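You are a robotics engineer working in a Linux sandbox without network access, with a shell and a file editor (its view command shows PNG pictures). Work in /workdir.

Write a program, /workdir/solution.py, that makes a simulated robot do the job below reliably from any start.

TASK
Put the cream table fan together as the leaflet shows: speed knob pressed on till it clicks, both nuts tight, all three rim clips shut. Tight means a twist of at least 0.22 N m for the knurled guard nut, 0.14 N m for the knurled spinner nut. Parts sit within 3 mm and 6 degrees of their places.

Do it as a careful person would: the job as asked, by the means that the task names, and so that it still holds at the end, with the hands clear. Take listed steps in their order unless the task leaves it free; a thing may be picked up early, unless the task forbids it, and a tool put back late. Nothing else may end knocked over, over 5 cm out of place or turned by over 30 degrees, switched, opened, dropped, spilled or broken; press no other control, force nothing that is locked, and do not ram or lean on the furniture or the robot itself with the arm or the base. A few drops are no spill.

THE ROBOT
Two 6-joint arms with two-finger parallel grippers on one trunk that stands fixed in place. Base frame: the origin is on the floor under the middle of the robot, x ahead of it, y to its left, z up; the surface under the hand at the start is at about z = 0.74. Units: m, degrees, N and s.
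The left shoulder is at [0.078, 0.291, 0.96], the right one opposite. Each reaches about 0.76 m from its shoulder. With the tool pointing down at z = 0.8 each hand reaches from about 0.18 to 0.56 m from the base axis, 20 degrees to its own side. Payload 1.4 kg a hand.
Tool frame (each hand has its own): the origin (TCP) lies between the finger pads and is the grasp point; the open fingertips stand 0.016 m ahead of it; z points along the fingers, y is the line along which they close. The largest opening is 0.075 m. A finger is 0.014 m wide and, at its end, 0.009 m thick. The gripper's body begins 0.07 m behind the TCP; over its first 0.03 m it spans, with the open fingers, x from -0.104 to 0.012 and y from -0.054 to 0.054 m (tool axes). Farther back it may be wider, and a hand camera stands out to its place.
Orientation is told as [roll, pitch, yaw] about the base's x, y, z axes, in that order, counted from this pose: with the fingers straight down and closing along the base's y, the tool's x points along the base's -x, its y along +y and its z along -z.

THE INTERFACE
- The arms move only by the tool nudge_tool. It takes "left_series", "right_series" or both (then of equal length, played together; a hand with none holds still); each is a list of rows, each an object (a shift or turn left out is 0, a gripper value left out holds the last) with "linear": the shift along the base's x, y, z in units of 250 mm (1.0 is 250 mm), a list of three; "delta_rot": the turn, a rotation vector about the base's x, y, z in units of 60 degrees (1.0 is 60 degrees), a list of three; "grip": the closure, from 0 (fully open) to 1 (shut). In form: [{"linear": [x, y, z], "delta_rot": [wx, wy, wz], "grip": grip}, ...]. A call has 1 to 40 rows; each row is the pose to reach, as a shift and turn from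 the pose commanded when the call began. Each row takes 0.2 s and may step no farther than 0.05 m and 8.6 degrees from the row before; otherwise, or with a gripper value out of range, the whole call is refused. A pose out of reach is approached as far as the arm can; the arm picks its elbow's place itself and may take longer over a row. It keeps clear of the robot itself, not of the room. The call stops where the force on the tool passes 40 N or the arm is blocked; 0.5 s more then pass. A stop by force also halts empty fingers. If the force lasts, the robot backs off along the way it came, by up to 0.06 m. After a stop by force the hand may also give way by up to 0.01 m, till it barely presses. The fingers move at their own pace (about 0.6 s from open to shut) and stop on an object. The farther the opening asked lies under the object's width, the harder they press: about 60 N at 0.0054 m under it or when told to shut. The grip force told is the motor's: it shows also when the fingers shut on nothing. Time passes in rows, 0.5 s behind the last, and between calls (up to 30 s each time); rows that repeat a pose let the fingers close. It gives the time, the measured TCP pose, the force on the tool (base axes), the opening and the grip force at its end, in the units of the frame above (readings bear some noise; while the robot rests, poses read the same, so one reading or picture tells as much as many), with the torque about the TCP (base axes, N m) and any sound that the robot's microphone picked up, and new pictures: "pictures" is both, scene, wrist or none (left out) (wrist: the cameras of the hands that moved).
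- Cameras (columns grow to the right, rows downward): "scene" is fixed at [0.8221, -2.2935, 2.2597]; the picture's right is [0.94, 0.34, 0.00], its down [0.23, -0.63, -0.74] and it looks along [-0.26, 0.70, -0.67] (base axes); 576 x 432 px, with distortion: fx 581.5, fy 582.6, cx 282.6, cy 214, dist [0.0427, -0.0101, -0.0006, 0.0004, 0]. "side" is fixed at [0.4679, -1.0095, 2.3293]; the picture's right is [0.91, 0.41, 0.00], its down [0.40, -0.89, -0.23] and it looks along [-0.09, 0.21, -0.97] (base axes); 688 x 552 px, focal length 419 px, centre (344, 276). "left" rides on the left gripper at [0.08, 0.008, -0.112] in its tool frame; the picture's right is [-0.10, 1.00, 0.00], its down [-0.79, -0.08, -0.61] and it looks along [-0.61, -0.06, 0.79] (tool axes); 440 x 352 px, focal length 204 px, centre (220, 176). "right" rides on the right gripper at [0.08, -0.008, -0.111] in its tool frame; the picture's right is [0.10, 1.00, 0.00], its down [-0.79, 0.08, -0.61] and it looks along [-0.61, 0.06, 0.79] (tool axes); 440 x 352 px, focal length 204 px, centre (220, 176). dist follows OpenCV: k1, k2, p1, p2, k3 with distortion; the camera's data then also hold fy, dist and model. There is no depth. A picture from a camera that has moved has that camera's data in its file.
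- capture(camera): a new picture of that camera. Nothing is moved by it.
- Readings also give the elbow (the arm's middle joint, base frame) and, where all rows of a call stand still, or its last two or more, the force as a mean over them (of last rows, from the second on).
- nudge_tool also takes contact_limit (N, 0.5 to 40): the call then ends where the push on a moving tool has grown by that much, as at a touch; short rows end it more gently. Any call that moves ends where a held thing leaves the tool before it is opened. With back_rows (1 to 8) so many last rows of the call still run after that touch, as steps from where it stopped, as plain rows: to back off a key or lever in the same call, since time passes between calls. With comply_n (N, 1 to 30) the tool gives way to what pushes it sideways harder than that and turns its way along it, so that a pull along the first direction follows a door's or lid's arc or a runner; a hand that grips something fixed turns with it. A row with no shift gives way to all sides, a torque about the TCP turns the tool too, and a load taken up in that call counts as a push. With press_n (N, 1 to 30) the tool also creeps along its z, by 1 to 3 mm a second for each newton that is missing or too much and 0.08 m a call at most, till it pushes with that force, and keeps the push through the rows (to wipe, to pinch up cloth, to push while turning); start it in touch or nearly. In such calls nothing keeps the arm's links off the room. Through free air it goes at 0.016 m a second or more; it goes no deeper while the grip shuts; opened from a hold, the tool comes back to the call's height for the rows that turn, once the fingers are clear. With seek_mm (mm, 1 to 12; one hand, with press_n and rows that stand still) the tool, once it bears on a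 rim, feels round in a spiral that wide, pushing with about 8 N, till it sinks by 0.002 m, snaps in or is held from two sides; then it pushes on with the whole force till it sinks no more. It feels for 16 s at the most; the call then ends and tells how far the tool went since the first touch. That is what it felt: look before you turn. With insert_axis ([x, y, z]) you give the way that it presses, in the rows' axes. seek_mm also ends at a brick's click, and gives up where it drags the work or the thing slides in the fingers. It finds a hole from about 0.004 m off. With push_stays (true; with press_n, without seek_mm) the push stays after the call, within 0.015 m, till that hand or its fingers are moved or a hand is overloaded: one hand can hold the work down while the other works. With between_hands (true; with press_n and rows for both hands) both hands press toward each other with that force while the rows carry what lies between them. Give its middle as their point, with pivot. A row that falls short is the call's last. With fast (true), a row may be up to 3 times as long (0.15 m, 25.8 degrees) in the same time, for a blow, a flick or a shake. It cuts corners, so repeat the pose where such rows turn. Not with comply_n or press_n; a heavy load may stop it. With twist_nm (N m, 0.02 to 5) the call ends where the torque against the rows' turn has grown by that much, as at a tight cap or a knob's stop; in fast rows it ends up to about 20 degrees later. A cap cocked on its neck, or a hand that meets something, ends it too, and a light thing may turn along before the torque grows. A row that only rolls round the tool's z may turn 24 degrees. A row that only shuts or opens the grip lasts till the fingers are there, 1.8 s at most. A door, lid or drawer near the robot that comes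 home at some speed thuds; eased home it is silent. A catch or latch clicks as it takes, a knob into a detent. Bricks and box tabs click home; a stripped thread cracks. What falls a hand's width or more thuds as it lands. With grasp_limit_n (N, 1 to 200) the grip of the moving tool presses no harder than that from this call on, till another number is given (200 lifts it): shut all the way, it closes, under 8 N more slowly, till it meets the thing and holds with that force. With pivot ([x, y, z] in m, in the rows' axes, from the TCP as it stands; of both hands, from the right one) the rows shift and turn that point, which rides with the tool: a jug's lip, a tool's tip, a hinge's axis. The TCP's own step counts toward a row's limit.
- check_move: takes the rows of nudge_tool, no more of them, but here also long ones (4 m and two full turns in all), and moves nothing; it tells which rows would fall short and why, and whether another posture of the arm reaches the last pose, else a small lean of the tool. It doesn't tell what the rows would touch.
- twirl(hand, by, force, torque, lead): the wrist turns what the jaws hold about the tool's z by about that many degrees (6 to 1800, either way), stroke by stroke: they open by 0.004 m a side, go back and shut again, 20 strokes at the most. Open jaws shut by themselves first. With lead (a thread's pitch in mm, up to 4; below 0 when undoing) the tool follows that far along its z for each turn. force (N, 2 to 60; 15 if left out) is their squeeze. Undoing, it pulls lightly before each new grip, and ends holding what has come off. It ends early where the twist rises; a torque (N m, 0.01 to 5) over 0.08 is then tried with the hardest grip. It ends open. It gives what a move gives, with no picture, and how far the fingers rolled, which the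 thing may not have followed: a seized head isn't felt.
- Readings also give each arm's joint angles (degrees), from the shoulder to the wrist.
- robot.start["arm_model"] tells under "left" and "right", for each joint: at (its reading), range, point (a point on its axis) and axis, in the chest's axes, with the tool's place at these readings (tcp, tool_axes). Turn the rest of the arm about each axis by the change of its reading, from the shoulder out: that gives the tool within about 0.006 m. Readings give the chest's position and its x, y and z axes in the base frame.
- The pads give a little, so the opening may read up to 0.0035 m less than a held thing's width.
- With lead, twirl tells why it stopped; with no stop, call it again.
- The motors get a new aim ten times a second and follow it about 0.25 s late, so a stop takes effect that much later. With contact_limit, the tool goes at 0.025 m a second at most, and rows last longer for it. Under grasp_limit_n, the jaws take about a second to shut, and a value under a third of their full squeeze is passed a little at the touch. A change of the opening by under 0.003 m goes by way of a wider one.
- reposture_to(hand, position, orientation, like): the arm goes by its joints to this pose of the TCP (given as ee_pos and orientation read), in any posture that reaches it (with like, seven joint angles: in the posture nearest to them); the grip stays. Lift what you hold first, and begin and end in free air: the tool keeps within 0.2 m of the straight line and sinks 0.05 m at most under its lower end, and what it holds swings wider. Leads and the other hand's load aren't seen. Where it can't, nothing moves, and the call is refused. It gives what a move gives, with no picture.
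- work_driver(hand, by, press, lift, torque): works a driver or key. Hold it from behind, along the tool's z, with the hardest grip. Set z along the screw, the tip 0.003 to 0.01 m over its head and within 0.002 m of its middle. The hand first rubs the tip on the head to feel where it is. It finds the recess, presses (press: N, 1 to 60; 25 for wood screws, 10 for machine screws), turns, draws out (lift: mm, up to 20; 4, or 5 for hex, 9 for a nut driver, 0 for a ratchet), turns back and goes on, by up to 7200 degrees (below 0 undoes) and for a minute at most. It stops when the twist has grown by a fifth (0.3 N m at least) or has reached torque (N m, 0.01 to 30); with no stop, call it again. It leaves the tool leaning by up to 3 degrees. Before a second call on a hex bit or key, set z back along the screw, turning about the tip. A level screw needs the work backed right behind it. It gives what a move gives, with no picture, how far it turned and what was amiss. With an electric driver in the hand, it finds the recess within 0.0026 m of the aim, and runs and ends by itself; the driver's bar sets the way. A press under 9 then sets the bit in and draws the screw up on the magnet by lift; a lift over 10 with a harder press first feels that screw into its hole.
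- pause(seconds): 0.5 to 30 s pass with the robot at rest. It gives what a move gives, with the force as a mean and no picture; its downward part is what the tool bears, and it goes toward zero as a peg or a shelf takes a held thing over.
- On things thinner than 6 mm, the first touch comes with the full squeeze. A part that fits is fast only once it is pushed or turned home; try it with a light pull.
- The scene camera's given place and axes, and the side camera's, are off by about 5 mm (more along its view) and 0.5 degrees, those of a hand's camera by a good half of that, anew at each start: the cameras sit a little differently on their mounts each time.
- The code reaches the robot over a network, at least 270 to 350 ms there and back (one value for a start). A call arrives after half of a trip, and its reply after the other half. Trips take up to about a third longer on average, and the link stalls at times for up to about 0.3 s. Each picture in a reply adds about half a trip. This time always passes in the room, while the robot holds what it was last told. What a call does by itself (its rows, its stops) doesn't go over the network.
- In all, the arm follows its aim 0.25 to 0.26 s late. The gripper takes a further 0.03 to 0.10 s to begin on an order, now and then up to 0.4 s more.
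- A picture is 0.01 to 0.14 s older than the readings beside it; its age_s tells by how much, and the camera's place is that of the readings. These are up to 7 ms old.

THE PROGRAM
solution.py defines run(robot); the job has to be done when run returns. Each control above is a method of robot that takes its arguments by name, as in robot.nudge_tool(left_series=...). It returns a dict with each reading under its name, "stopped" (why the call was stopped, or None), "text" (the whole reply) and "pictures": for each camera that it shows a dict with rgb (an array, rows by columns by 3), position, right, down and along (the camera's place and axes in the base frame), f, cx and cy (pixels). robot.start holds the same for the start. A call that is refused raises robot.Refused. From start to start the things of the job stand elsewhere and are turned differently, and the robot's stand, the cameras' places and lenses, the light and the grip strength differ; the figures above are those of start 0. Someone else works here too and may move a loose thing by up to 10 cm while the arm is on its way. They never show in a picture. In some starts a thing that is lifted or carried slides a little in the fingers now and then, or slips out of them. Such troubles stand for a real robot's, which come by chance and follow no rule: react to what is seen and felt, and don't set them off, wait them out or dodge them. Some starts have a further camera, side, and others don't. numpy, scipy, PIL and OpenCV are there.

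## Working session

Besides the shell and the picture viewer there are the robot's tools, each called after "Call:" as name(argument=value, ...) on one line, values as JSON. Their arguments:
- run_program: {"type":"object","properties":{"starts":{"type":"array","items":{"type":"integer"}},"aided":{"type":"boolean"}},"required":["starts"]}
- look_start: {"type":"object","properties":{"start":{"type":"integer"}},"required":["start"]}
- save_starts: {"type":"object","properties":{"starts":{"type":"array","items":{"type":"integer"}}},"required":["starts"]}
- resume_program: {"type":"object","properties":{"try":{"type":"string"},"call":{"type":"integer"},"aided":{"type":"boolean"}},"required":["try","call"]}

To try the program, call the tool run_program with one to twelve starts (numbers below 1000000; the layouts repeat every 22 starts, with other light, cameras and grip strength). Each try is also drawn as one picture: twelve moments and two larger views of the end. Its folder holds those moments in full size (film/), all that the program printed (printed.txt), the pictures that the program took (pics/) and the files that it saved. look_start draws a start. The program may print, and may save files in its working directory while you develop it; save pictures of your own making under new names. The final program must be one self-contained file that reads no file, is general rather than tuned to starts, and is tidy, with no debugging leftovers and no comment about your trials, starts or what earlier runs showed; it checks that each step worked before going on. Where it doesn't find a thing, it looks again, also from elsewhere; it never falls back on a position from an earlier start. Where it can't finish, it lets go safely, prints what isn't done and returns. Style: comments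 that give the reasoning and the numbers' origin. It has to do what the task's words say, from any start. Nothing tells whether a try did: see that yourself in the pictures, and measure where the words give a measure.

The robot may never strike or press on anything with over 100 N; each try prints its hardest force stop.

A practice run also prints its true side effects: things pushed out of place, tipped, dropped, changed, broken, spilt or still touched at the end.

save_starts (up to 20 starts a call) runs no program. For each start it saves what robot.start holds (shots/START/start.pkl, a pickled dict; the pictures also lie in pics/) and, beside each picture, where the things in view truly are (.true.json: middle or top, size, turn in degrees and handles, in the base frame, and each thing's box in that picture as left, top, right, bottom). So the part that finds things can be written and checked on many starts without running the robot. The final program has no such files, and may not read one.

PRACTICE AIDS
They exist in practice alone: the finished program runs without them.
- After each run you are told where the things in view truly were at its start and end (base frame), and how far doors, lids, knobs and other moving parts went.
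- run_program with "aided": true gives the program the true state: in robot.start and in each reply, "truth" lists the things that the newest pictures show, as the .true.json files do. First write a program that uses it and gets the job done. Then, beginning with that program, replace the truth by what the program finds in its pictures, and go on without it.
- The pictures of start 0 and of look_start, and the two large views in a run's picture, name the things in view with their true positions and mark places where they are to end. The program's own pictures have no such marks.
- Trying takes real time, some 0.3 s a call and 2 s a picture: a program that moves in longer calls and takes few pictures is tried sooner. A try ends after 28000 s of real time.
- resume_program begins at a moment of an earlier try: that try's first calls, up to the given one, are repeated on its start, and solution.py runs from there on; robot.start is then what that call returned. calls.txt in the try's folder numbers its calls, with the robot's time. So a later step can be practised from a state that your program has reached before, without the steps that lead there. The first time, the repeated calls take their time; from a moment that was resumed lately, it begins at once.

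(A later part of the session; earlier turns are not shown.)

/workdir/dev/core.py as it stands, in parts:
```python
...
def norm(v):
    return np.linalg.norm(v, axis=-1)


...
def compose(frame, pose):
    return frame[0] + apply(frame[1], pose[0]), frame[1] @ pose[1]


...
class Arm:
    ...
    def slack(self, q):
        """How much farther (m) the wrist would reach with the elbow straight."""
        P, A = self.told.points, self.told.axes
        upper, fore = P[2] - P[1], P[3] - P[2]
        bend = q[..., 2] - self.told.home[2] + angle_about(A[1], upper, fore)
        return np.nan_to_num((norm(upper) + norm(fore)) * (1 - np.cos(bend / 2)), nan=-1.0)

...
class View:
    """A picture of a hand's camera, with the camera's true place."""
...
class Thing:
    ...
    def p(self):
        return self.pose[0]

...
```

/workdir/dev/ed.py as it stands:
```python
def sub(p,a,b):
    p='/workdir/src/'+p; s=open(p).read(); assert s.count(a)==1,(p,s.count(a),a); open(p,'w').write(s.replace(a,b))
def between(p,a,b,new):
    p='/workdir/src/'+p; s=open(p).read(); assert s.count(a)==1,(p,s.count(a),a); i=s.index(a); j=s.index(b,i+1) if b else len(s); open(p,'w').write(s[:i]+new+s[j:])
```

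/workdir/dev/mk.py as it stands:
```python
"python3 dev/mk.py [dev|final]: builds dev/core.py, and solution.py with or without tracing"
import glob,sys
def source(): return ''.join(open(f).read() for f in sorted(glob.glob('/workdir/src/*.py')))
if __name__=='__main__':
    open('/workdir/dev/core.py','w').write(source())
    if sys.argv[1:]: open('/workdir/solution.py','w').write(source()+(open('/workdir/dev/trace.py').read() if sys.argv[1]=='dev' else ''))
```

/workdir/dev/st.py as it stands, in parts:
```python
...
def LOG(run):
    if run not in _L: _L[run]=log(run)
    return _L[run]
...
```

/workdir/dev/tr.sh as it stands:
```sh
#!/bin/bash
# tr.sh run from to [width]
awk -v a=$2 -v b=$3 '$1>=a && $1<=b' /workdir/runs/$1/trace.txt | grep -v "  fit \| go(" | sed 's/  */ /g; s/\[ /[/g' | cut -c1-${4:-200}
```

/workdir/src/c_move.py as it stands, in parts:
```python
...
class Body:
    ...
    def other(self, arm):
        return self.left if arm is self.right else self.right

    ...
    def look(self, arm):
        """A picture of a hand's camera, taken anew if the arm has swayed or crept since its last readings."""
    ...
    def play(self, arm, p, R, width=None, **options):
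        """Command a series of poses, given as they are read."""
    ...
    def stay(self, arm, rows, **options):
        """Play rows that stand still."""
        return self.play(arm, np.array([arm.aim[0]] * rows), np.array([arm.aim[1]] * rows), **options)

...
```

View /workdir/pics/a.png

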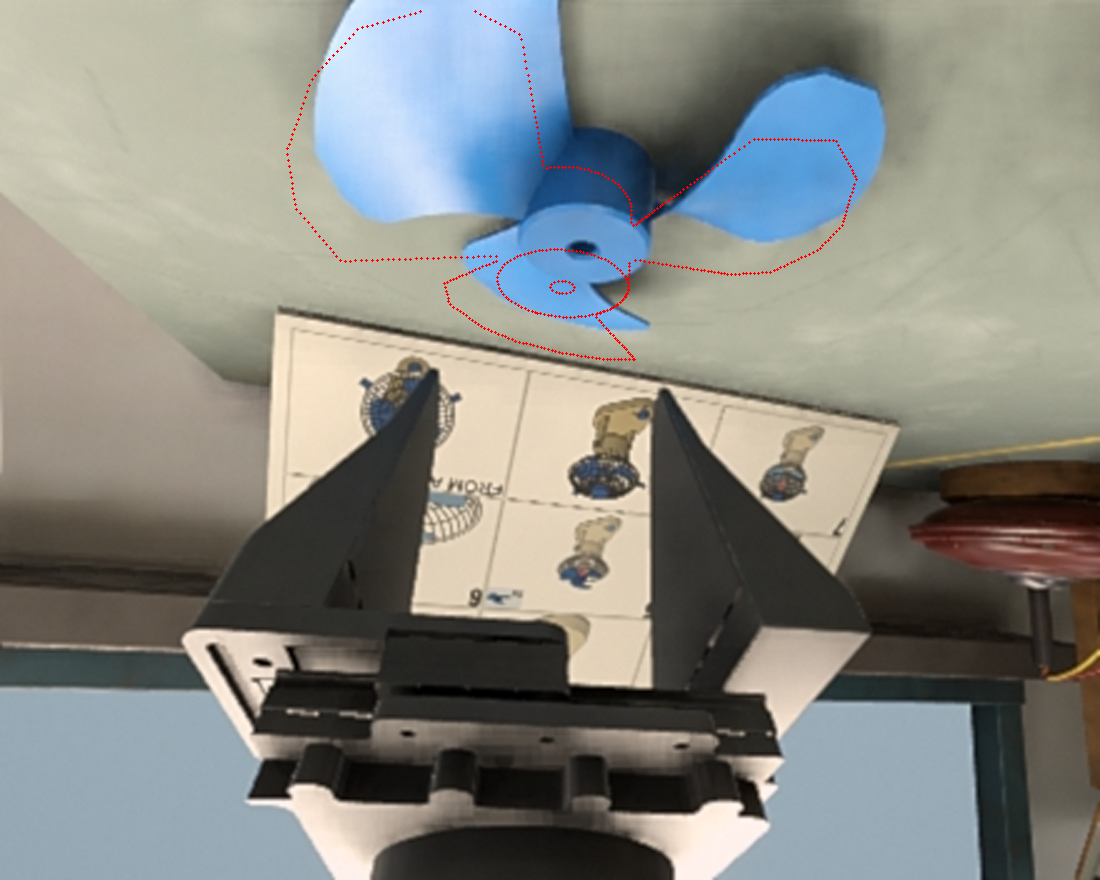

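```bash
cd /workdir; export OMP_NUM_THREADS=1 OPENBLAS_NUM_THREADS=1; cat > /tmp/f2.py <<'E'
import sys; sys.path.insert(0,'/workdir/dev')
from st import *
run='034_start1'; L=LOG(run)
for n in range(317,345):
    name,kw,r=L[n]
    pics=r.get('pictures') or {}
    h='right'
    print(n,name,[ (k,len(v)) for k,v in kw.items() if 'series' in k],r.get('clock'),r.get(h+'_ee_pos'),r.get(h+'_orientation'),r.get(h+'_joint angles'),r.get(h+'_wrist_force'),{c:(np.round(p['position'],4).tolist(),p.get('age_s')) for c,p in pics.items()})
E
python3 /tmp/f2.py | cut -c1-260; sed -n '/^ 339/,+14p' runs/034_start1/trace.txt | cut -c1-200
```

```text
317 nudge_tool [('left_series', 5)] 816.8 [0.2944, -0.3797, 1.047] [-0.8, -24.0, -15.3] [-18.6, -15.9, 0.0, 103.4, 68.5, 89.5, -3.0] [0.9, 0.3, 0.0] {}
318 nudge_tool [('left_series', 20)] 821.6 [0.2943, -0.3797, 1.047] [-0.8, -24.0, -15.3] [-18.6, -15.9, 0.0, 103.4, 68.5, 89.5, -3.0] [-0.1, -0.7, 0.1] {}
319 nudge_tool [('right_series', 2)] 822.8 [0.2943, -0.3797, 1.0471] [-0.8, -24.0, -15.3] [-18.6, -15.9, 0.0, 103.4, 68.5, 89.5, -3.0] [-0.3, 0.0, -1.0] {}
320 nudge_tool [('right_series', 20)] 828.1 [0.6424, -0.0488, 0.8273] [-0.5, -41.5, 55.3] [19.3, 74.0, 0.0, 27.9, 42.2, 67.5, -28.4] [-5.0, -1.0, -0.6] {}
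321 nudge_tool [('right_series', 3)] 829.6 [0.6336, -0.0458, 0.8191] [-0.9, -42.1, 56.0] [19.9, 68.5, 0.0, 41.1, 33.9, 67.5, -28.3] [5.0, 1.7, 0.0] {}
322 capture [] None None None None None {'right': ([0.5632, -0.1597, 0.8484], 0.091)}
323 capture [] None None None None None {'scene': ([1.0245, -1.3161, 1.9713], 0.082)}
324 nudge_tool [('right_series', 3)] 832.4 [0.6457, -0.0446, 0.836] [-2.0, -42.4, 57.1] [19.6, 74.7, 0.0, 25.0, 43.3, 67.5, -29.1] [-4.9, -0.8, 0.1] {}
325 nudge_tool [('right_series', 20)] 837.2 [0.2952, -0.3787, 1.048] [-0.8, -24.3, -14.9] [-18.3, -16.0, 0.0, 103.4, 68.4, 89.4, -3.1] [0.4, -0.1, 0.5] {}
326 nudge_tool [('left_series', 18)] 841.8 [0.2951, -0.3788, 1.0479] [-0.8, -24.3, -14.9] [-18.3, -16.0, 0.0, 103.4, 68.4, 89.4, -3.1] [0.5, 0.3, -0.1] {}
327 capture [] None None None None None {'left': ([0.5539, 0.1731, 0.9571], 0.098)}
328 nudge_tool [('left_series', 3)] 843.8 [0.295, -0.3788, 1.0478] [-0.8, -24.3, -14.9] [-18.3, -16.1, 0.0, 103.4, 68.4, 89.4, -3.1] [0.0, 0.0, 1.0] {}
329 capture [] None None None None None {'left': ([0.5528, 0.1712, 0.9552], 0.107)}
330 nudge_tool [('left_series', 18)] 848.7 [0.2949, -0.3788, 1.0477] [-0.8, -24.3, -14.9] [-18.4, -16.1, 0.0, 103.4, 68.4, 89.4, -3.1] [0.0, 0.2, 0.7] {}
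331 nudge_tool [('right_series', 17)] 853.2 [0.6245, -0.1291, 0.8547] [-1.9, -46.4, 73.9] [9.2, 63.5, 0.0, 42.7, 47.6, 50.2, -54.2] [-1.4, 0.5, 0.5] {}
332 nudge_tool [('right_series', 3)] 854.6 [0.612, -0.1265, 0.8354] [-0.8, -46.1, 73.5] [9.6, 61.0, 0.0, 51.6, 42.0, 50.2, -54.2] [1.2, 0.1, 0.0] {}
333 capture [] None None None None None {'right': ([0.5793, -0.2579, 0.8554], 0.087)}
334 nudge_tool [('right_series', 3)] 856.7 [0.6234, -0.1261, 0.8484] [-1.8, -46.1, 74.6] [9.5, 64.4, 0.0, 42.2, 47.9, 50.2, -54.9] [-1.7, -0.7, 0.4] {}
335 nudge_tool [('right_series', 8)] 859.1 [0.5869, -0.1479, 0.9163] [13.4, -28.1, 32.2] [10.9, 63.3, 0.0, 24.4, 70.5, 67.6, -20.3] [-4.9, 0.0, -0.1] {}
336 nudge_tool [('right_series', 4)] 860.7 [0.5899, -0.1286, 0.8979] [13.4, -28.5, 32.3] [12.9, 62.8, 0.0, 29.8, 64.4, 68.1, -18.4] [3.0, 0.6, 0.7] {}
337 capture [] None None None None None {'right': ([0.5042, -0.221, 0.9522], 0.093)}
338 nudge_tool [('right_series', 4)] 862.8 [0.5811, -0.1426, 0.9203] [13.1, -27.7, 32.8] [11.7, 60.9, 0.0, 28.1, 69.4, 68.0, -20.1] [2.9, 0.1, 0.7] {}
339 nudge_tool [('right_series', 15)] 866.6 [0.2936, -0.379, 1.0465] [-0.8, -23.8, -14.6] [-18.6, -15.9, 0.0, 103.4, 68.7, 89.2, -3.6] [0.9, 0.3, 0.2] {}
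340 nudge_tool [('right_series', 20)] 872.8 [0.6402, -0.0483, 0.8251] [-0.4, -41.1, 55.8] [19.4, 74.2, 0.0, 27.6, 42.8, 67.5, -28.9] [-4.2, -1.1, -0.6] {}
341 nudge_tool [('right_series', 3)] 874.2 [0.629, -0.046, 0.8129] [0.1, -40.9, 56.0] [20.0, 69.4, 0.0, 39.9, 35.7, 67.3, -28.8] [6.0, 1.4, 0.8] {}
342 capture [] None None None None None {'right': ([0.5643, -0.1593, 0.8484], 0.107)}
343 nudge_tool [('right_series', 1)] 875.7 [0.6309, -0.0449, 0.8152] [-0.3, -41.3, 56.2] [19.9, 69.5, 0.0, 39.6, 35.5, 67.3, -28.8] [3.4, 0.0, 0.6] {}
344 capture [] None None None None None {'right': ([0.5625, -0.1598, 0.8463], 0.089)}
 339   867   go(right,([ 0.28 -0.38  1.04],.)) -> True off[-0.6  0.7 -0.9] lag[ 0.6 -0.8  1. ] 
 339   867     fit propeller 4 s0.65 [ 2.2 -2.2  0.3] [ 0.  -0.  -3.6]
 339   867     fit propeller 4 s0.13 [-4.2 -1.8  4.2] [-0.   0.   1.7]
 339   867   locate(propeller,(v,v,v,v)) -> True [632.2 -54.7 740.3] y46.4 t0.0 
 339   867 fit_propeller()
 339   867   put_on(propeller,[0.    0.    0.169],None,0.0495,0.0335)
 339   867     fetch(propeller,{},None)
 339   867       pick(propeller,Plan(1.72 right row8 way1 turn10))
 341   874         go(right,([ 0.628 -0.061  0.811],.)) -> True off[-2.6 -2.3 -6.3] lag[2.5 2.4 6.6] 
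 344   876           fit propeller 1 s0.66 [ 2.3  0.7 -0.4] [ 0.  -0.  -0.4]
 344   876         refit(propeller,(v),(0.004,0.004,0.001,0,0,3),(8,6,4,3,2,1.5)) -> True [634.5 -54.  739.9] y46.1 t0.0 err[-2.5  1.2 -0.1] y0.4 tt0 
 344   876         confirm(propeller,(v)) -> None [634.5 -54.  739.9] y46.1 t0.0 err[-2.5  1.2 -0.1] y0.4 tt0 
 346   878           fit propeller 1 s0.62 [-0.3 -0.6 -0.5] [ 0.  -0.  -0.2]
 346   878         refit(propeller,(v),(0.002,0.002,0.001,0,0,3),(8,6,4,3,2,1.5)) -> True [634.2 -54.7 739.4] y45.9 t0.0 err[-2.8  0.6 -0.6] y0.3 tt0 
 346   878         confirm(propeller,(v),0.002) -> None [634.2 -54.7 739.4] y45.9 t0.0 err[-2.8  0.6 -0.6] y0.3 tt0 
```

```bash
cd /workdir; cat /tmp/dry_a.txt; grep -l "slipped\|left the tool" runs/0*/trace.txt | while read f; do echo "== $f"; grep "slipped\|left the tool\|TRUTH" $f | grep -v "XX [a-su-z]" | cut -c1-230 | head -6; done; echo; grep -l "shifted in the fingers" runs/0*/trace.txt
```

```text
034_start128  spe:r1.8/40 press:r10 rea:r2.2/0 s100 gua:r1.6/45> gua:r1.6/30 DRAG:ro150@-120,dn13,m2.1 pro:r2.1/40 s100 spi:r1.8/40 fro:r2.1/35 cr4.1 cr3.9 cl3.7 | 251 calls 72 pics 34s
== runs/027_start1/trace.txt
 379   906       !! left stopped in row 13 (left hand): the held thing left the tool; the commanded pose is now the measured one | heard: thud | stopped in row 13 (left hand): the held thing left the tool; the commanded pose is no
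 406   969       !! left stopped in row 10 (left hand): the held thing left the tool; the commanded pose is now the measured one | stopped in row 10 (left hand): the held thing left the tool; the commanded pose is now the measured
 976  2310       !! right stopped in row 5 (right hand): the held thing left the tool; the commanded pose is now the measured one | stopped in row 5 (right hand): the held thing left the tool; the commanded pose is now the measure
1002  2375       !! left stopped in row 5 (left hand): the held thing left the tool; the commanded pose is now the measured one | stopped in row 5 (left hand): the held thing left the tool; the commanded pose is now the measured o
== runs/028_start31/trace.txt
 640  1522       !! right stopped in row 6 (right hand): the held thing left the tool; the commanded pose is now the measured one | stopped in row 6 (right hand): the held thing left the tool; the commanded pose is now the measure
== runs/032_start130/trace.txt
 183   400 TRUTH guard nut fresh [0.528, 0.173, 0.747] z [0.74, 0.755] yaw 149.0 tilt 0 from fan [-161.5  239.4    7. ]
 375   976       !! right stopped in row 4 (right hand): the held thing left the tool; the commanded pose is now the measured one | stopped in row 4 (right hand): the held thing left the tool; the commanded pose is now the measure
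 375   976     XX touch the right hand was stopped in row 4 (right hand): the held thing left the tool; the commanded pose is now the measured one
== runs/034_start137/trace.txt
  85   184       !! left stopped in row 12 (left hand): the held thing left the tool; the commanded pose is now the measured one | heard: thud | stopped in row 12 (left hand): the held thing left the tool; the commanded pose is no
  86   184 TRUTH speed knob fresh [0.449, 0.066, 0.749] z [0.74, 0.758] yaw -34.0 tilt 180 from fan [-30.7  87.1   9. ]
 152   350 TRUTH speed knob fresh [0.36, -0.1, 0.787] z [0.777, 0.797] yaw 96.0 tilt 176 from fan [ -1.8 -99.   47. ]
 223   524 TRUTH speed knob fresh [0.361, -0.101, 0.787] z [0.778, 0.797] yaw 96.0 tilt 178 from fan [ -1.7 -99.2  47. ]
 235   550 TRUTH speed knob fresh [0.346, -0.083, 0.777] z [0.758, 0.796] yaw 5.0 tilt 90 from fan [-24.4 -93.4  37. ]

runs/028_start22/trace.txt
```

```bash
cd /workdir; for x in "027_start1 360 420" ; do set -- $x; dev/tr.sh $1 $2 $3 170 | head -70; done; echo; dev/tr.sh 028_start31 630 642 170; echo;  dev/tr.sh 032_start130 368 377 170; echo; dev/tr.sh 034_start137 70 100 170
```

```text
 360 873 track_load(left,(v)) -> None [450.7 52.6 782.6] y-0.1 t1.6 err[-0.1 -1.5 1.6] tt0 | on fan [-69.6 81.3 41.7] true [-67.7 82.6 41. ] y160 
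 360 873 set_down(left,([0.44 0.12 0.74],.))
 366 884 grip(left,0.0682) -> {} w68.1 F0.2 
 367 886 = -> True cpu13
 367 886 pick(guard nut,Plan(1.62 left row7 way26 turn140))
 371 892 refit(guard nut,(v),(0.004,0.004,0.001,0,0,3),(8,6,4,3,2,1.5)) -> True [442.3 121.1 740.1] y-9.6 t0.0 err[-0.2 -2.3 0.1] tt0 
 371 892 confirm(guard nut,(v)) -> None [442.3 121.1 740.1] y-9.6 t0.0 err[-0.2 -2.3 0.1] tt0 
 373 894 refit(guard nut,(v),(0.002,0.002,0.001,0,0,3),(8,6,4,3,2,1.5)) -> True [441.8 120.3 740.5] y-9.6 t0.0 err[-0.8 -3. 0.5] tt0 
 373 894 confirm(guard nut,(v),0.002) -> None [441.8 120.3 740.5] y-9.6 t0.0 err[-0.8 -3. 0.5] tt0 
 374 896 settle(left,[0.444 0.126 0.762],.) -> 0.0006634 
 375 898 grip(left,0,40) -> {} w43.7 F34.1 
 377 900 track_load(left,(v)) -> None [441.4 120.6 782.4] y-9.6 t0.7 err[-1.1 -2.8 1.4] tt1 
 377 900 = -> Plan(1.62 left row7 way26 turn140) cpu14
 377 900 start_nut(left,([0. 0. 0.151],.),0.163,100,0.0638)
 377 900 bring(left,([0. 0. 0.151],.),0.0638,0.0163)
 379 906 !! left stopped in row 13 (left hand): the held thing left the tool; the commanded pose is now the measured one | heard: thud | stopped in row 13 (left hand): th
 379 906 XX go the guard nut has slipped out of the fingers
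 379 906 XX bring the guard nut has slipped out of the fingers
 379 906 XX start_nut the guard nut has slipped out of the fingers
 379 906 XX fit_guard_nut the guard nut has slipped out of the fingers
 379 906 clear_hands()
 380 910 find_again(guard nut)
 382 915 watch(left,[0.475 0.098 0.74 ],f,(0.25,0.31),(guard nut)) -> True 
 386 925 watch(left,[0.475 0.098 0.74 ],f,(0.25,0.31),(guard nut)) -> True 
 390 938 watch(right,[0.475 0.098 0.74 ],f,(0.25,0.31),(guard nut)) -> True 
 393 943 watch(right,[0.475 0.098 0.74 ],f,(0.25,0.31),(guard nut)) -> True 
 395 949 locate(guard nut,(v,v,v,v)) -> True [506.2 202.5 741.3] y-0.0 t0.0 
 395 949 fit_guard_nut()
 395 949 stroke_ease(guard nut,[0. 0. 0.151]) -> (100,{}) 
 395 949 fetch(guard nut,{},None)
 395 949 pick(guard nut,Plan(1.63 left row7 way3 turn10))
 396 952 grip(left,0.0682,30) -> {} w67.6 F0.0 
 399 957 refit(guard nut,(v),(0.004,0.004,0.001,0,0,3),(8,6,4,3,2,1.5)) -> True [506.8 202.5 741.4] y-0.0 t0.0 err[1.3 0.7 1.4] tt0 
 399 957 confirm(guard nut,(v)) -> None [506.8 202.5 741.4] y-0.0 t0.0 err[1.3 0.7 1.4] tt0 
 401 959 refit(guard nut,(v),(0.002,0.002,0.001,0,0,3),(8,6,4,3,2,1.5)) -> True [507.5 202.8 741.4] y-0.0 t0.0 err[2. 1.1 1.4] tt0 
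 401 959 confirm(guard nut,(v),0.002) -> None [507.5 202.8 741.4] y-0.0 t0.0 err[2. 1.1 1.4] tt0 
 402 961 settle(left,[0.502 0.2 0.762],.) -> 0.0007339 
 403 963 grip(left,0,40) -> {} w44.0 F34.9 
 405 965 track_load(left,(v)) -> None [506. 204.6 781.3] y0.1 t0.9 err[1.5 0.8 2.3] tt1 
 405 965 = -> Plan(1.63 left row7 way3 turn10) 
 405 965 start_nut(left,([0. 0. 0.151],.),0.163,100,0.0638)
 405 965 bring(left,([0. 0. 0.151],.),0.0638,0.0163)
 406 969 !! left stopped in row 10 (left hand): the held thing left the tool; the commanded pose is now the measured one | stopped in row 10 (left hand): the held thing l
 406 969 XX go the guard nut has slipped out of the fingers
 406 969 XX bring the guard nut has slipped out of the fingers
 406 969 XX start_nut the guard nut has slipped out of the fingers
 406 969 XX fit_guard_nut the guard nut has slipped out of the fingers
 406 969 clear_hands()
 407 973 find_again(guard nut)
 409 978 watch(left,[0.552 0.104 0.74 ],f,(0.25,0.31),(guard nut)) -> True 
 412 986 watch(left,[0.552 0.104 0.74 ],f,(0.25,0.31),(guard nut)) -> True 
 415 998 watch(right,[0.552 0.104 0.74 ],f,(0.25,0.31),(guard nut)) -> True 
 418 1002 watch(right,[0.552 0.104 0.74 ],f,(0.25,0.31),(guard nut)) -> True 

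 630 1503 track_load(right,(v)) -> None [355.1 37.2 769.2] y44.1 t1.0 err[1.2 -0.8 3.2] y-38.7 tt1 
 630 1503 = -> Plan(2.10 right row7 way29 turn120) 
 630 1503 bring(right,([0. 0. 0.181],.),0.0445,0.01)
 633 1515 watch(left,[0.499 -0.092 0.932],f) -> True 
 633 1515 align(right,([0. 0. 0.181],.),0.0445,True,0.002)
 635 1515 track_fan((v,v)) -> None [498.5 -91.5 741.6] y-50.5 t0.0 err[0.3 -0.8 1.6] y-1.3 tt0 
 635 1515 track_load(right,(v,v)) -> None [492.3 -94.2 951.2] y67.9 t2.8 err[-0.3 -2.7 7.2] y-39.9 tt3 | on fan [-1.9 -6.5 209.7] true [-3.2 -4.7 204. ] y37 
 636 1518 settle(right,[0.494 -0.092 1.037],.) -> 0.001951 
 638 1518 track_fan((v,v)) -> None [498.3 -91.5 741.6] y-50.5 t0.0 err[0.1 -0.8 1.6] y-1.3 tt0 
 638 1518 track_load(right,(v,v)) -> None [499.1 -91. 965.4] y69.4 t0.6 err[0.5 -2.5 1.4] y-40.4 tt1 | on fan [0. 1. 223.7] true [-1.5 1.8 224. ] y39 
 639 1520 settle(right,[0.494 -0.092 1.037],.) -> 0.0005505 
 640 1522 !! right stopped in row 6 (right hand): the held thing left the tool; the commanded pose is now the measured one | stopped in row 6 (right hand): the held thing
 640 1522 XX bring the front guard has slipped out of the fingers
 640 1522 XX put_on the front guard has slipped out of the fingers
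 640 1522 XX fit_front_guard the front guard has slipped out of the fingers
 640 1522 clear_hands()
 642 1530 find_again(front guard)

 368 958 lean_on(right,4) -> {} p[498.1 -127.9 913. ] F[0.8, 1.1, 3.9] 
 369 963 !! right stopped in row 11 (right hand): the torque grew by the amount asked; the commanded pose is now the measured one | stopped in row 11 (right hand): the to
 369 963 swing(right,50) -> stopped T[0.1, -0.06, 0.0] az48 
 370 965 lean_on(right) -> {} p[498. -127.2 913.5] F[-0.8, -0.8, 0.9] 
 371 966 grip(right,0.0562) -> {} w56.9 F0.1 
 373 968 track_fan((v)) -> None [499.6 -125.3 740.8] y-38.6 t0.0 err[0.8 -1. 0.8] y2.3 tt0 
 373 968 refit(guard nut,(v),(0.0005,0.0005,0.002,1,1,0)) -> True [499.8 -125.3 891.7] y-0.0 t0.2 err[1.3 -1.1 -0.3] tt0 | on fan [0.1 0.1 150.9] true [-0.2 -0.2 152. ] y
 373 968 measure_nut(right,guard nut,[0. 0. 0.151]) -> 0.0002367 
 373 968 fit_propeller()
 373 968 plan_drag(f) -> Drag(2.08 right b240 [-33.6 -125.6 0. ]) 
 373 968 drag(Drag(2.08 right b240 [-33.6 -125.6 0. ]))
 373 968 touch(right,.,propeller,[-0.028 -0.048 0.011],0.007,f)
 374 974 grip(right,0,30) -> {} w6.5 F41.9 
 375 976 !! right stopped in row 4 (right hand): the held thing left the tool; the commanded pose is now the measured one | stopped in row 4 (right hand): the held thing 
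 375 976 XX go the right hand was stopped in row 4 (right hand): the held thing left the tool; the commanded pose is now the measured one
 375 976 XX touch the right hand was stopped in row 4 (right hand): the held thing left the tool; the commanded pose is now the measured one
 375 976 XX drag the right hand was stopped in row 4 (right hand): the held thing left the tool; the commanded pose is now the measured one
 375 976 XX fit_propeller the right hand was stopped in row 4 (right hand): the held thing left the tool; the commanded pose is now the measured one
 376 976 clear_hands()

 73 129 locate(fan,(v,v,v,v,v,v,v),0.008,0.7) -> True [420.2 -28.5 742.4] y-38.0 t0.4 cpu3
 73 129 locate(front guard,(v,v,v,v,v,v,v),0.008,0.7) -> True [275.1 88.9 742.8] y73.5 t0.5 
 73 129 locate(propeller,(v,v,v,v,v,v,v),0.008,0.7) -> True [650.9 -24.7 741.7] y9.8 t0.5 
 73 129 locate(rear guard,(v,v,v,v,v,v,v),0.008,0.7) -> True [531.1 -196.6 741.6] y135.7 t0.5 
 73 129 locate(guard nut,(v,v,v,v,v,v,v),0.008,0.7) -> True [486.4 143. 743.5] y-0.0 t0.2 
 73 129 locate(speed knob,(v,v,v,v,v,v,v),0.008,0.7) -> True [503.1 60.3 742.3] y0.0 t0.1 
 73 129 locate(spinner nut,(v,v,v,v,v,v,v),0.008,0.7) -> True [438.4 192.2 742.5] y-0.0 t0.1 
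 73 129 refit(fan,(v,v,v,v,v,v,v),(0.002,0.002,0,0,0,2),(2,1.5)) -> True [420.5 -29.6 740. ] y-38.1 t0.0 
 73 129 refit(front guard,(v,v,v,v,v,v,v),(0.002,0.002,0,0,0,2),(2,1.5)) -> True [275.4 88.3 740. ] y73.6 t0.0 
 73 129 refit(propeller,(v,v,v,v,v,v,v),(0.002,0.002,0,0,0,2),(2,1.5)) -> True [651.1 -25.3 740. ] y9.7 t0.0 
 73 129 refit(rear guard,(v,v,v,v,v,v,v),(0.002,0.002,0,0,0,2),(2,1.5)) -> True [531.5 -197.2 740. ] y135.6 t0.0 
 73 129 refit(guard nut,(v,v,v,v,v,v,v),(0.002,0.002,0,0,0,2),(2,1.5)) -> True [487.2 142.3 740. ] y-0.0 t0.0 
 73 129 refit(speed knob,(v,v,v,v,v,v,v),(0.002,0.002,0,0,0,2),(2,1.5)) -> True [503.4 59.8 740. ] y0.0 t0.0 
 73 129 refit(spinner nut,(v,v,v,v,v,v,v),(0.002,0.002,0,0,0,2),(2,1.5)) -> True [438.6 191.7 740. ] y-0.0 t0.0 
 73 129 frame -1.24 [-0.4 2.3 -0. ]
 73 129 fan [420.5 -29.6 740. ] y-38.1 t0.0 err[0.4 -0.6 -0. ] y0.1 tt0
 73 129 front guard [275.4 88.3 740. ] y73.6 t0.0 err[0.9 -0. 0. ] y-0.1 tt0
 73 129 propeller [651.1 -25.3 740. ] y9.7 t0.0 err[-4. 2.7 -0. ] y-0.1 tt0
 73 129 rear guard [531.5 -197.2 740. ] y135.6 t0.0 err[0.1 0.1 -0. ] y-0.1 tt0
 73 129 guard nut [487.2 142.3 740. ] y-0.0 t0.0 err[1.5 -0.5 0. ] tt0
 73 129 speed knob [503.4 59.8 740. ] y0.0 t0.0 err[0.4 -0.6 0. ] tt0
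 73 129 spinner nut [438.6 191.7 740. ] y-0.0 t0.0 err[0.8 -1.1 0. ] tt0
 73 129 = -> None cpu33
 73 129 fit_knob()
 73 129 put_on(speed knob,[0. -0.098 0.024],None,0.03,0.009,0.003)
 73 129 fetch(speed knob,{},None)
 73 129 pick(speed knob,Plan(1.79 left row8 way26 turn160))
 74 161 grip(left,0.0506,30) -> {} w51.1 F0.0 
 77 167 refit(speed knob,(v),(0.004,0.004,0.001,0,0,3),(8,6,4,3,2,1.5)) -> True [504.7 58.1 739.9] y0.0 t0.0 err[1.7 -2.2 -0.1] tt0 
 77 167 confirm(speed knob,(v)) -> None [504.7 58.1 739.9] y0.0 t0.0 err[1.7 -2.2 -0.1] tt0 
 79 170 refit(speed knob,(v),(0.002,0.002,0.001,0,0,3),(8,6,4,3,2,1.5)) -> True [504.9 58.3 740. ] y0.0 t0.0 err[2. -2.1 -0. ] tt0 
 79 170 confirm(speed knob,(v),0.002) -> None [504.9 58.3 740. ] y0.0 t0.0 err[2. -2.1 -0. ] tt0 
 80 174 settle(left,[0.506 0.065 0.76 ],.) -> 0.001213 
 81 175 grip(left,0) -> {} w25.5 F58.0 
 83 177 track_load(left,(v)) -> None [503.1 58.7 776.8] y-0.1 t0.5 err[2.2 -1.7 0.8] tt1 
 83 177 = -> Plan(1.79 left row8 way26 turn160) 
 83 177 bring(left,([0. -0.098 0.024],.),0.03,0.013)
 85 184 !! left stopped in row 12 (left hand): the held thing left the tool; the commanded pose is now the measured one | heard: thud | stopped in row 12 (left hand): the
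 85 184 XX go the speed knob has slipped out of the fingers
 85 184 XX bring the speed knob has slipped out of the fingers
 85 184 XX put_on the speed knob has slipped out of the fingers
 85 184 XX fit_knob the speed knob has slipped out of the fingers
 86 184 TRUTH speed knob fresh [0.449, 0.066, 0.749] z [0.74, 0.758] yaw -34.0 tilt 180 from fan [-30.7 87.1 9. ]
 86 184 clear_hands()
 87 188 find_again(speed knob)
 89 195 watch(left,[0.45 -0.036 0.74 ],f,(0.25,0.31),(speed knob)) -> True 
 93 205 watch(left,[0.45 -0.036 0.74 ],f,(0.25,0.31),(speed knob)) -> True 
 98 219 watch(right,[0.45 -0.036 0.74 ],f,(0.25,0.31),(speed knob)) -> True 
```

```bash
cd /workdir; export OMP_NUM_THREADS=1 OPENBLAS_NUM_THREADS=1; python3 - <<'E'
import sys; sys.path.insert(0,'dev')
from ed import *
between('src/c_move.py','    def look(self, arm):','    def play(self','''    def look(self, arm):
        """A picture of a hand's camera, taken once the arm is still: the picture is older than the readings.

        A stretched arm may sway, and two readings may then agree by chance, so it has to give three."""
        for attempt in range(5):
            before = arm.read[0]
            if attempt or arm.slack(arm.q) < 0.05:
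                self.stay(arm, 1)
            if norm(arm.read[0] - before) < 0.0018 or attempt == 4:
                view = View(arm, self.robot.capture(camera=arm.name)["pictures"][arm.name], self.other(arm))
                if norm(view.read[0] - compose(arm.read, arm.mount)[0]) < 0.0018:
                    break
        return view

''')
E
sed -n 36,56p src/c_move.py; sleep 200; cat /tmp/dry_a.txt
```

```text
        out = np.maximum(radius - outer, inner - radius) if inner else radius - outer
        up = np.maximum(points[..., 2] - high, low - points[..., 2])
        return np.hypot(np.maximum(out, 0), np.maximum(up, 0)) + np.minimum(np.maximum(out, up), 0)
    return distance


def box(centre, half, R=np.eye(3)):
    """Distance function of a box."""
    def distance(points):
        out = np.abs((points - centre) @ R) - half
        return norm(np.maximum(out, 0)) + np.minimum(out.max(-1), 0)
    return distance


def clearance(obstacles, centres, radii):
    gap = np.full(centres.shape[:-2], 1.0)
    for distance in obstacles:
        gap = np.minimum(gap, (distance(centres) - radii).min(-1))
    return gap


034_start128  spe:r1.8/40 press:r10 rea:r2.2/0 s100 gua:r1.6/45> gua:r1.6/30 DRAG:ro150@-120,dn13,m2.1 pro:r2.1/40 s100 spi:r1.8/40 fro:r2.1/35 cr4.1 cr3.9 cl3.7 | 251 calls 72 pics 34s
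034_start131  spe:l1.3/45 press:l26 rea:r2.2/0 s100 gua:r1.5/35 pro:r1.7/45 s100 spi:r1.8/35 fro:r2.1/25 cl4.1 cr4.1 cr3.0 | 220 calls 67 pics 26s
034_start134  spe:l1.5/40 press:r10 rea:r2.2/0 s100 gua:l1.5/30 DRAG:l49@-120,dn-17,m2.1 pro:r2.1/40 s100 spi:l1.8/40 fro:l2.1/35 cr4.1 cr4.1 cl4.0 | 230 calls 69 pics 41s
034_start135  spe:l1.6/0> spe:r1.6/35 press:r10 s100 gua:l1.5/40> DRAG:l110@135,dn-3,m0.6 DRAG:l29@165,dn-12,m1.3 rea:r2.2/0 s100 gua:r1.5/40 pro:r1.3/40 s100 spi:r1.8/40 fro:r2.1/40 cr4.1 cr3.9 cl3.3 | 278 calls 77 pics 47s
034_start137  spe:l1.8/40 press:r10 rea:r2.2/0 s100 gua:l1.6/30 pro:r1.4/45 s100 spi:r1.8/35 fro:l2.1/35 cl4.1 cr4.1 cl4.0 | 216 calls 67 pics 36s
034_start138  spe:r1.8/35 press:r17 rea:r2.2/0 s100 gua:l1.6/30 DRAG:r50@-105,dn10,m2.1 pro:r2.1/40 s100 spi:l1.8/40 fro:l2.1/35 cl4.1 cr4.1 cl3.8 | 230 calls 69 pics 39s
034_start139  spe:r1.8/35 press:r9 rea:r2.2/0 s100 gua:r1.6/30 DRAG:r69@-149,dn-11,m2.1 pro:r2.1/35 s100 spi:r1.8/30 fro:r2.1/35 cl4.1 cr4.0 cl3.8 | 244 calls 69 pics 34sTraceback (most recent call last):
  File "<stdin>", line 3, in <module>
  File "/workdir/dev/ed.py", line 4, in between
    p='/workdir/src/'+p; s=open(p).read(); assert s.count(a)==1,(p,s.count(a),a); i=s.index(a); j=s.index(b,i+1) if b else len(s); open(p,'w').write(s[:i]+new+s[j:])
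                           ~~~~^^^
FileNotFoundError: [Errno 2] No such file or directory: '/workdir/src/src/c_move.py'
```

```bash
cd /workdir; export OMP_NUM_THREADS=1 OPENBLAS_NUM_THREADS=1; python3 - <<'E'
import sys; sys.path.insert(0,'dev')
from ed import *
between('c_move.py','    def look(self, arm):','    def play(self','''    def look(self, arm):
        """A picture of a hand's camera, taken once the arm is still: the picture is older than the readings.

        A stretched arm may sway, and two readings may then agree by chance, so it has to give three."""
        for attempt in range(5):
            before = arm.read[0]
            if attempt or arm.slack(arm.q) < 0.05:
                self.stay(arm, 1)
            if norm(arm.read[0] - before) < 0.0018 or attempt == 4:
                view = View(arm, self.robot.capture(camera=arm.name)["pictures"][arm.name], self.other(arm))
                if norm(view.read[0] - compose(arm.read, arm.mount)[0]) < 0.0018:
                    break
        return view

''')
E
python3 dev/mk.py dev; tail -n 5 /tmp/dry_a.txt
```

```text
034_start134  spe:l1.5/40 press:r10 rea:r2.2/0 s100 gua:l1.5/30 DRAG:l49@-120,dn-17,m2.1 pro:r2.1/40 s100 spi:l1.8/40 fro:l2.1/35 cr4.1 cr4.1 cl4.0 | 230 calls 69 pics 41s
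034_start135  spe:l1.6/0> spe:r1.6/35 press:r10 s100 gua:l1.5/40> DRAG:l110@135,dn-3,m0.6 DRAG:l29@165,dn-12,m1.3 rea:r2.2/0 s100 gua:r1.5/40 pro:r1.3/40 s100 spi:r1.8/40 fro:r2.1/40 cr4.1 cr3.9 cl3.3 | 278 calls 77 pics 47s
034_start137  spe:l1.8/40 press:r10 rea:r2.2/0 s100 gua:l1.6/30 pro:r1.4/45 s100 spi:r1.8/35 fro:l2.1/35 cl4.1 cr4.1 cl4.0 | 216 calls 67 pics 36s
034_start138  spe:r1.8/35 press:r17 rea:r2.2/0 s100 gua:l1.6/30 DRAG:r50@-105,dn10,m2.1 pro:r2.1/40 s100 spi:l1.8/40 fro:l2.1/35 cl4.1 cr4.1 cl3.8 | 230 calls 69 pics 39s
034_start139  spe:r1.8/35 press:r9 rea:r2.2/0 s100 gua:r1.6/30 DRAG:r69@-149,dn-11,m2.1 pro:r2.1/35 s100 spi:r1.8/30 fro:r2.1/35 cl4.1 cr4.0 cl3.8 | 244 calls 69 pics 34s
```

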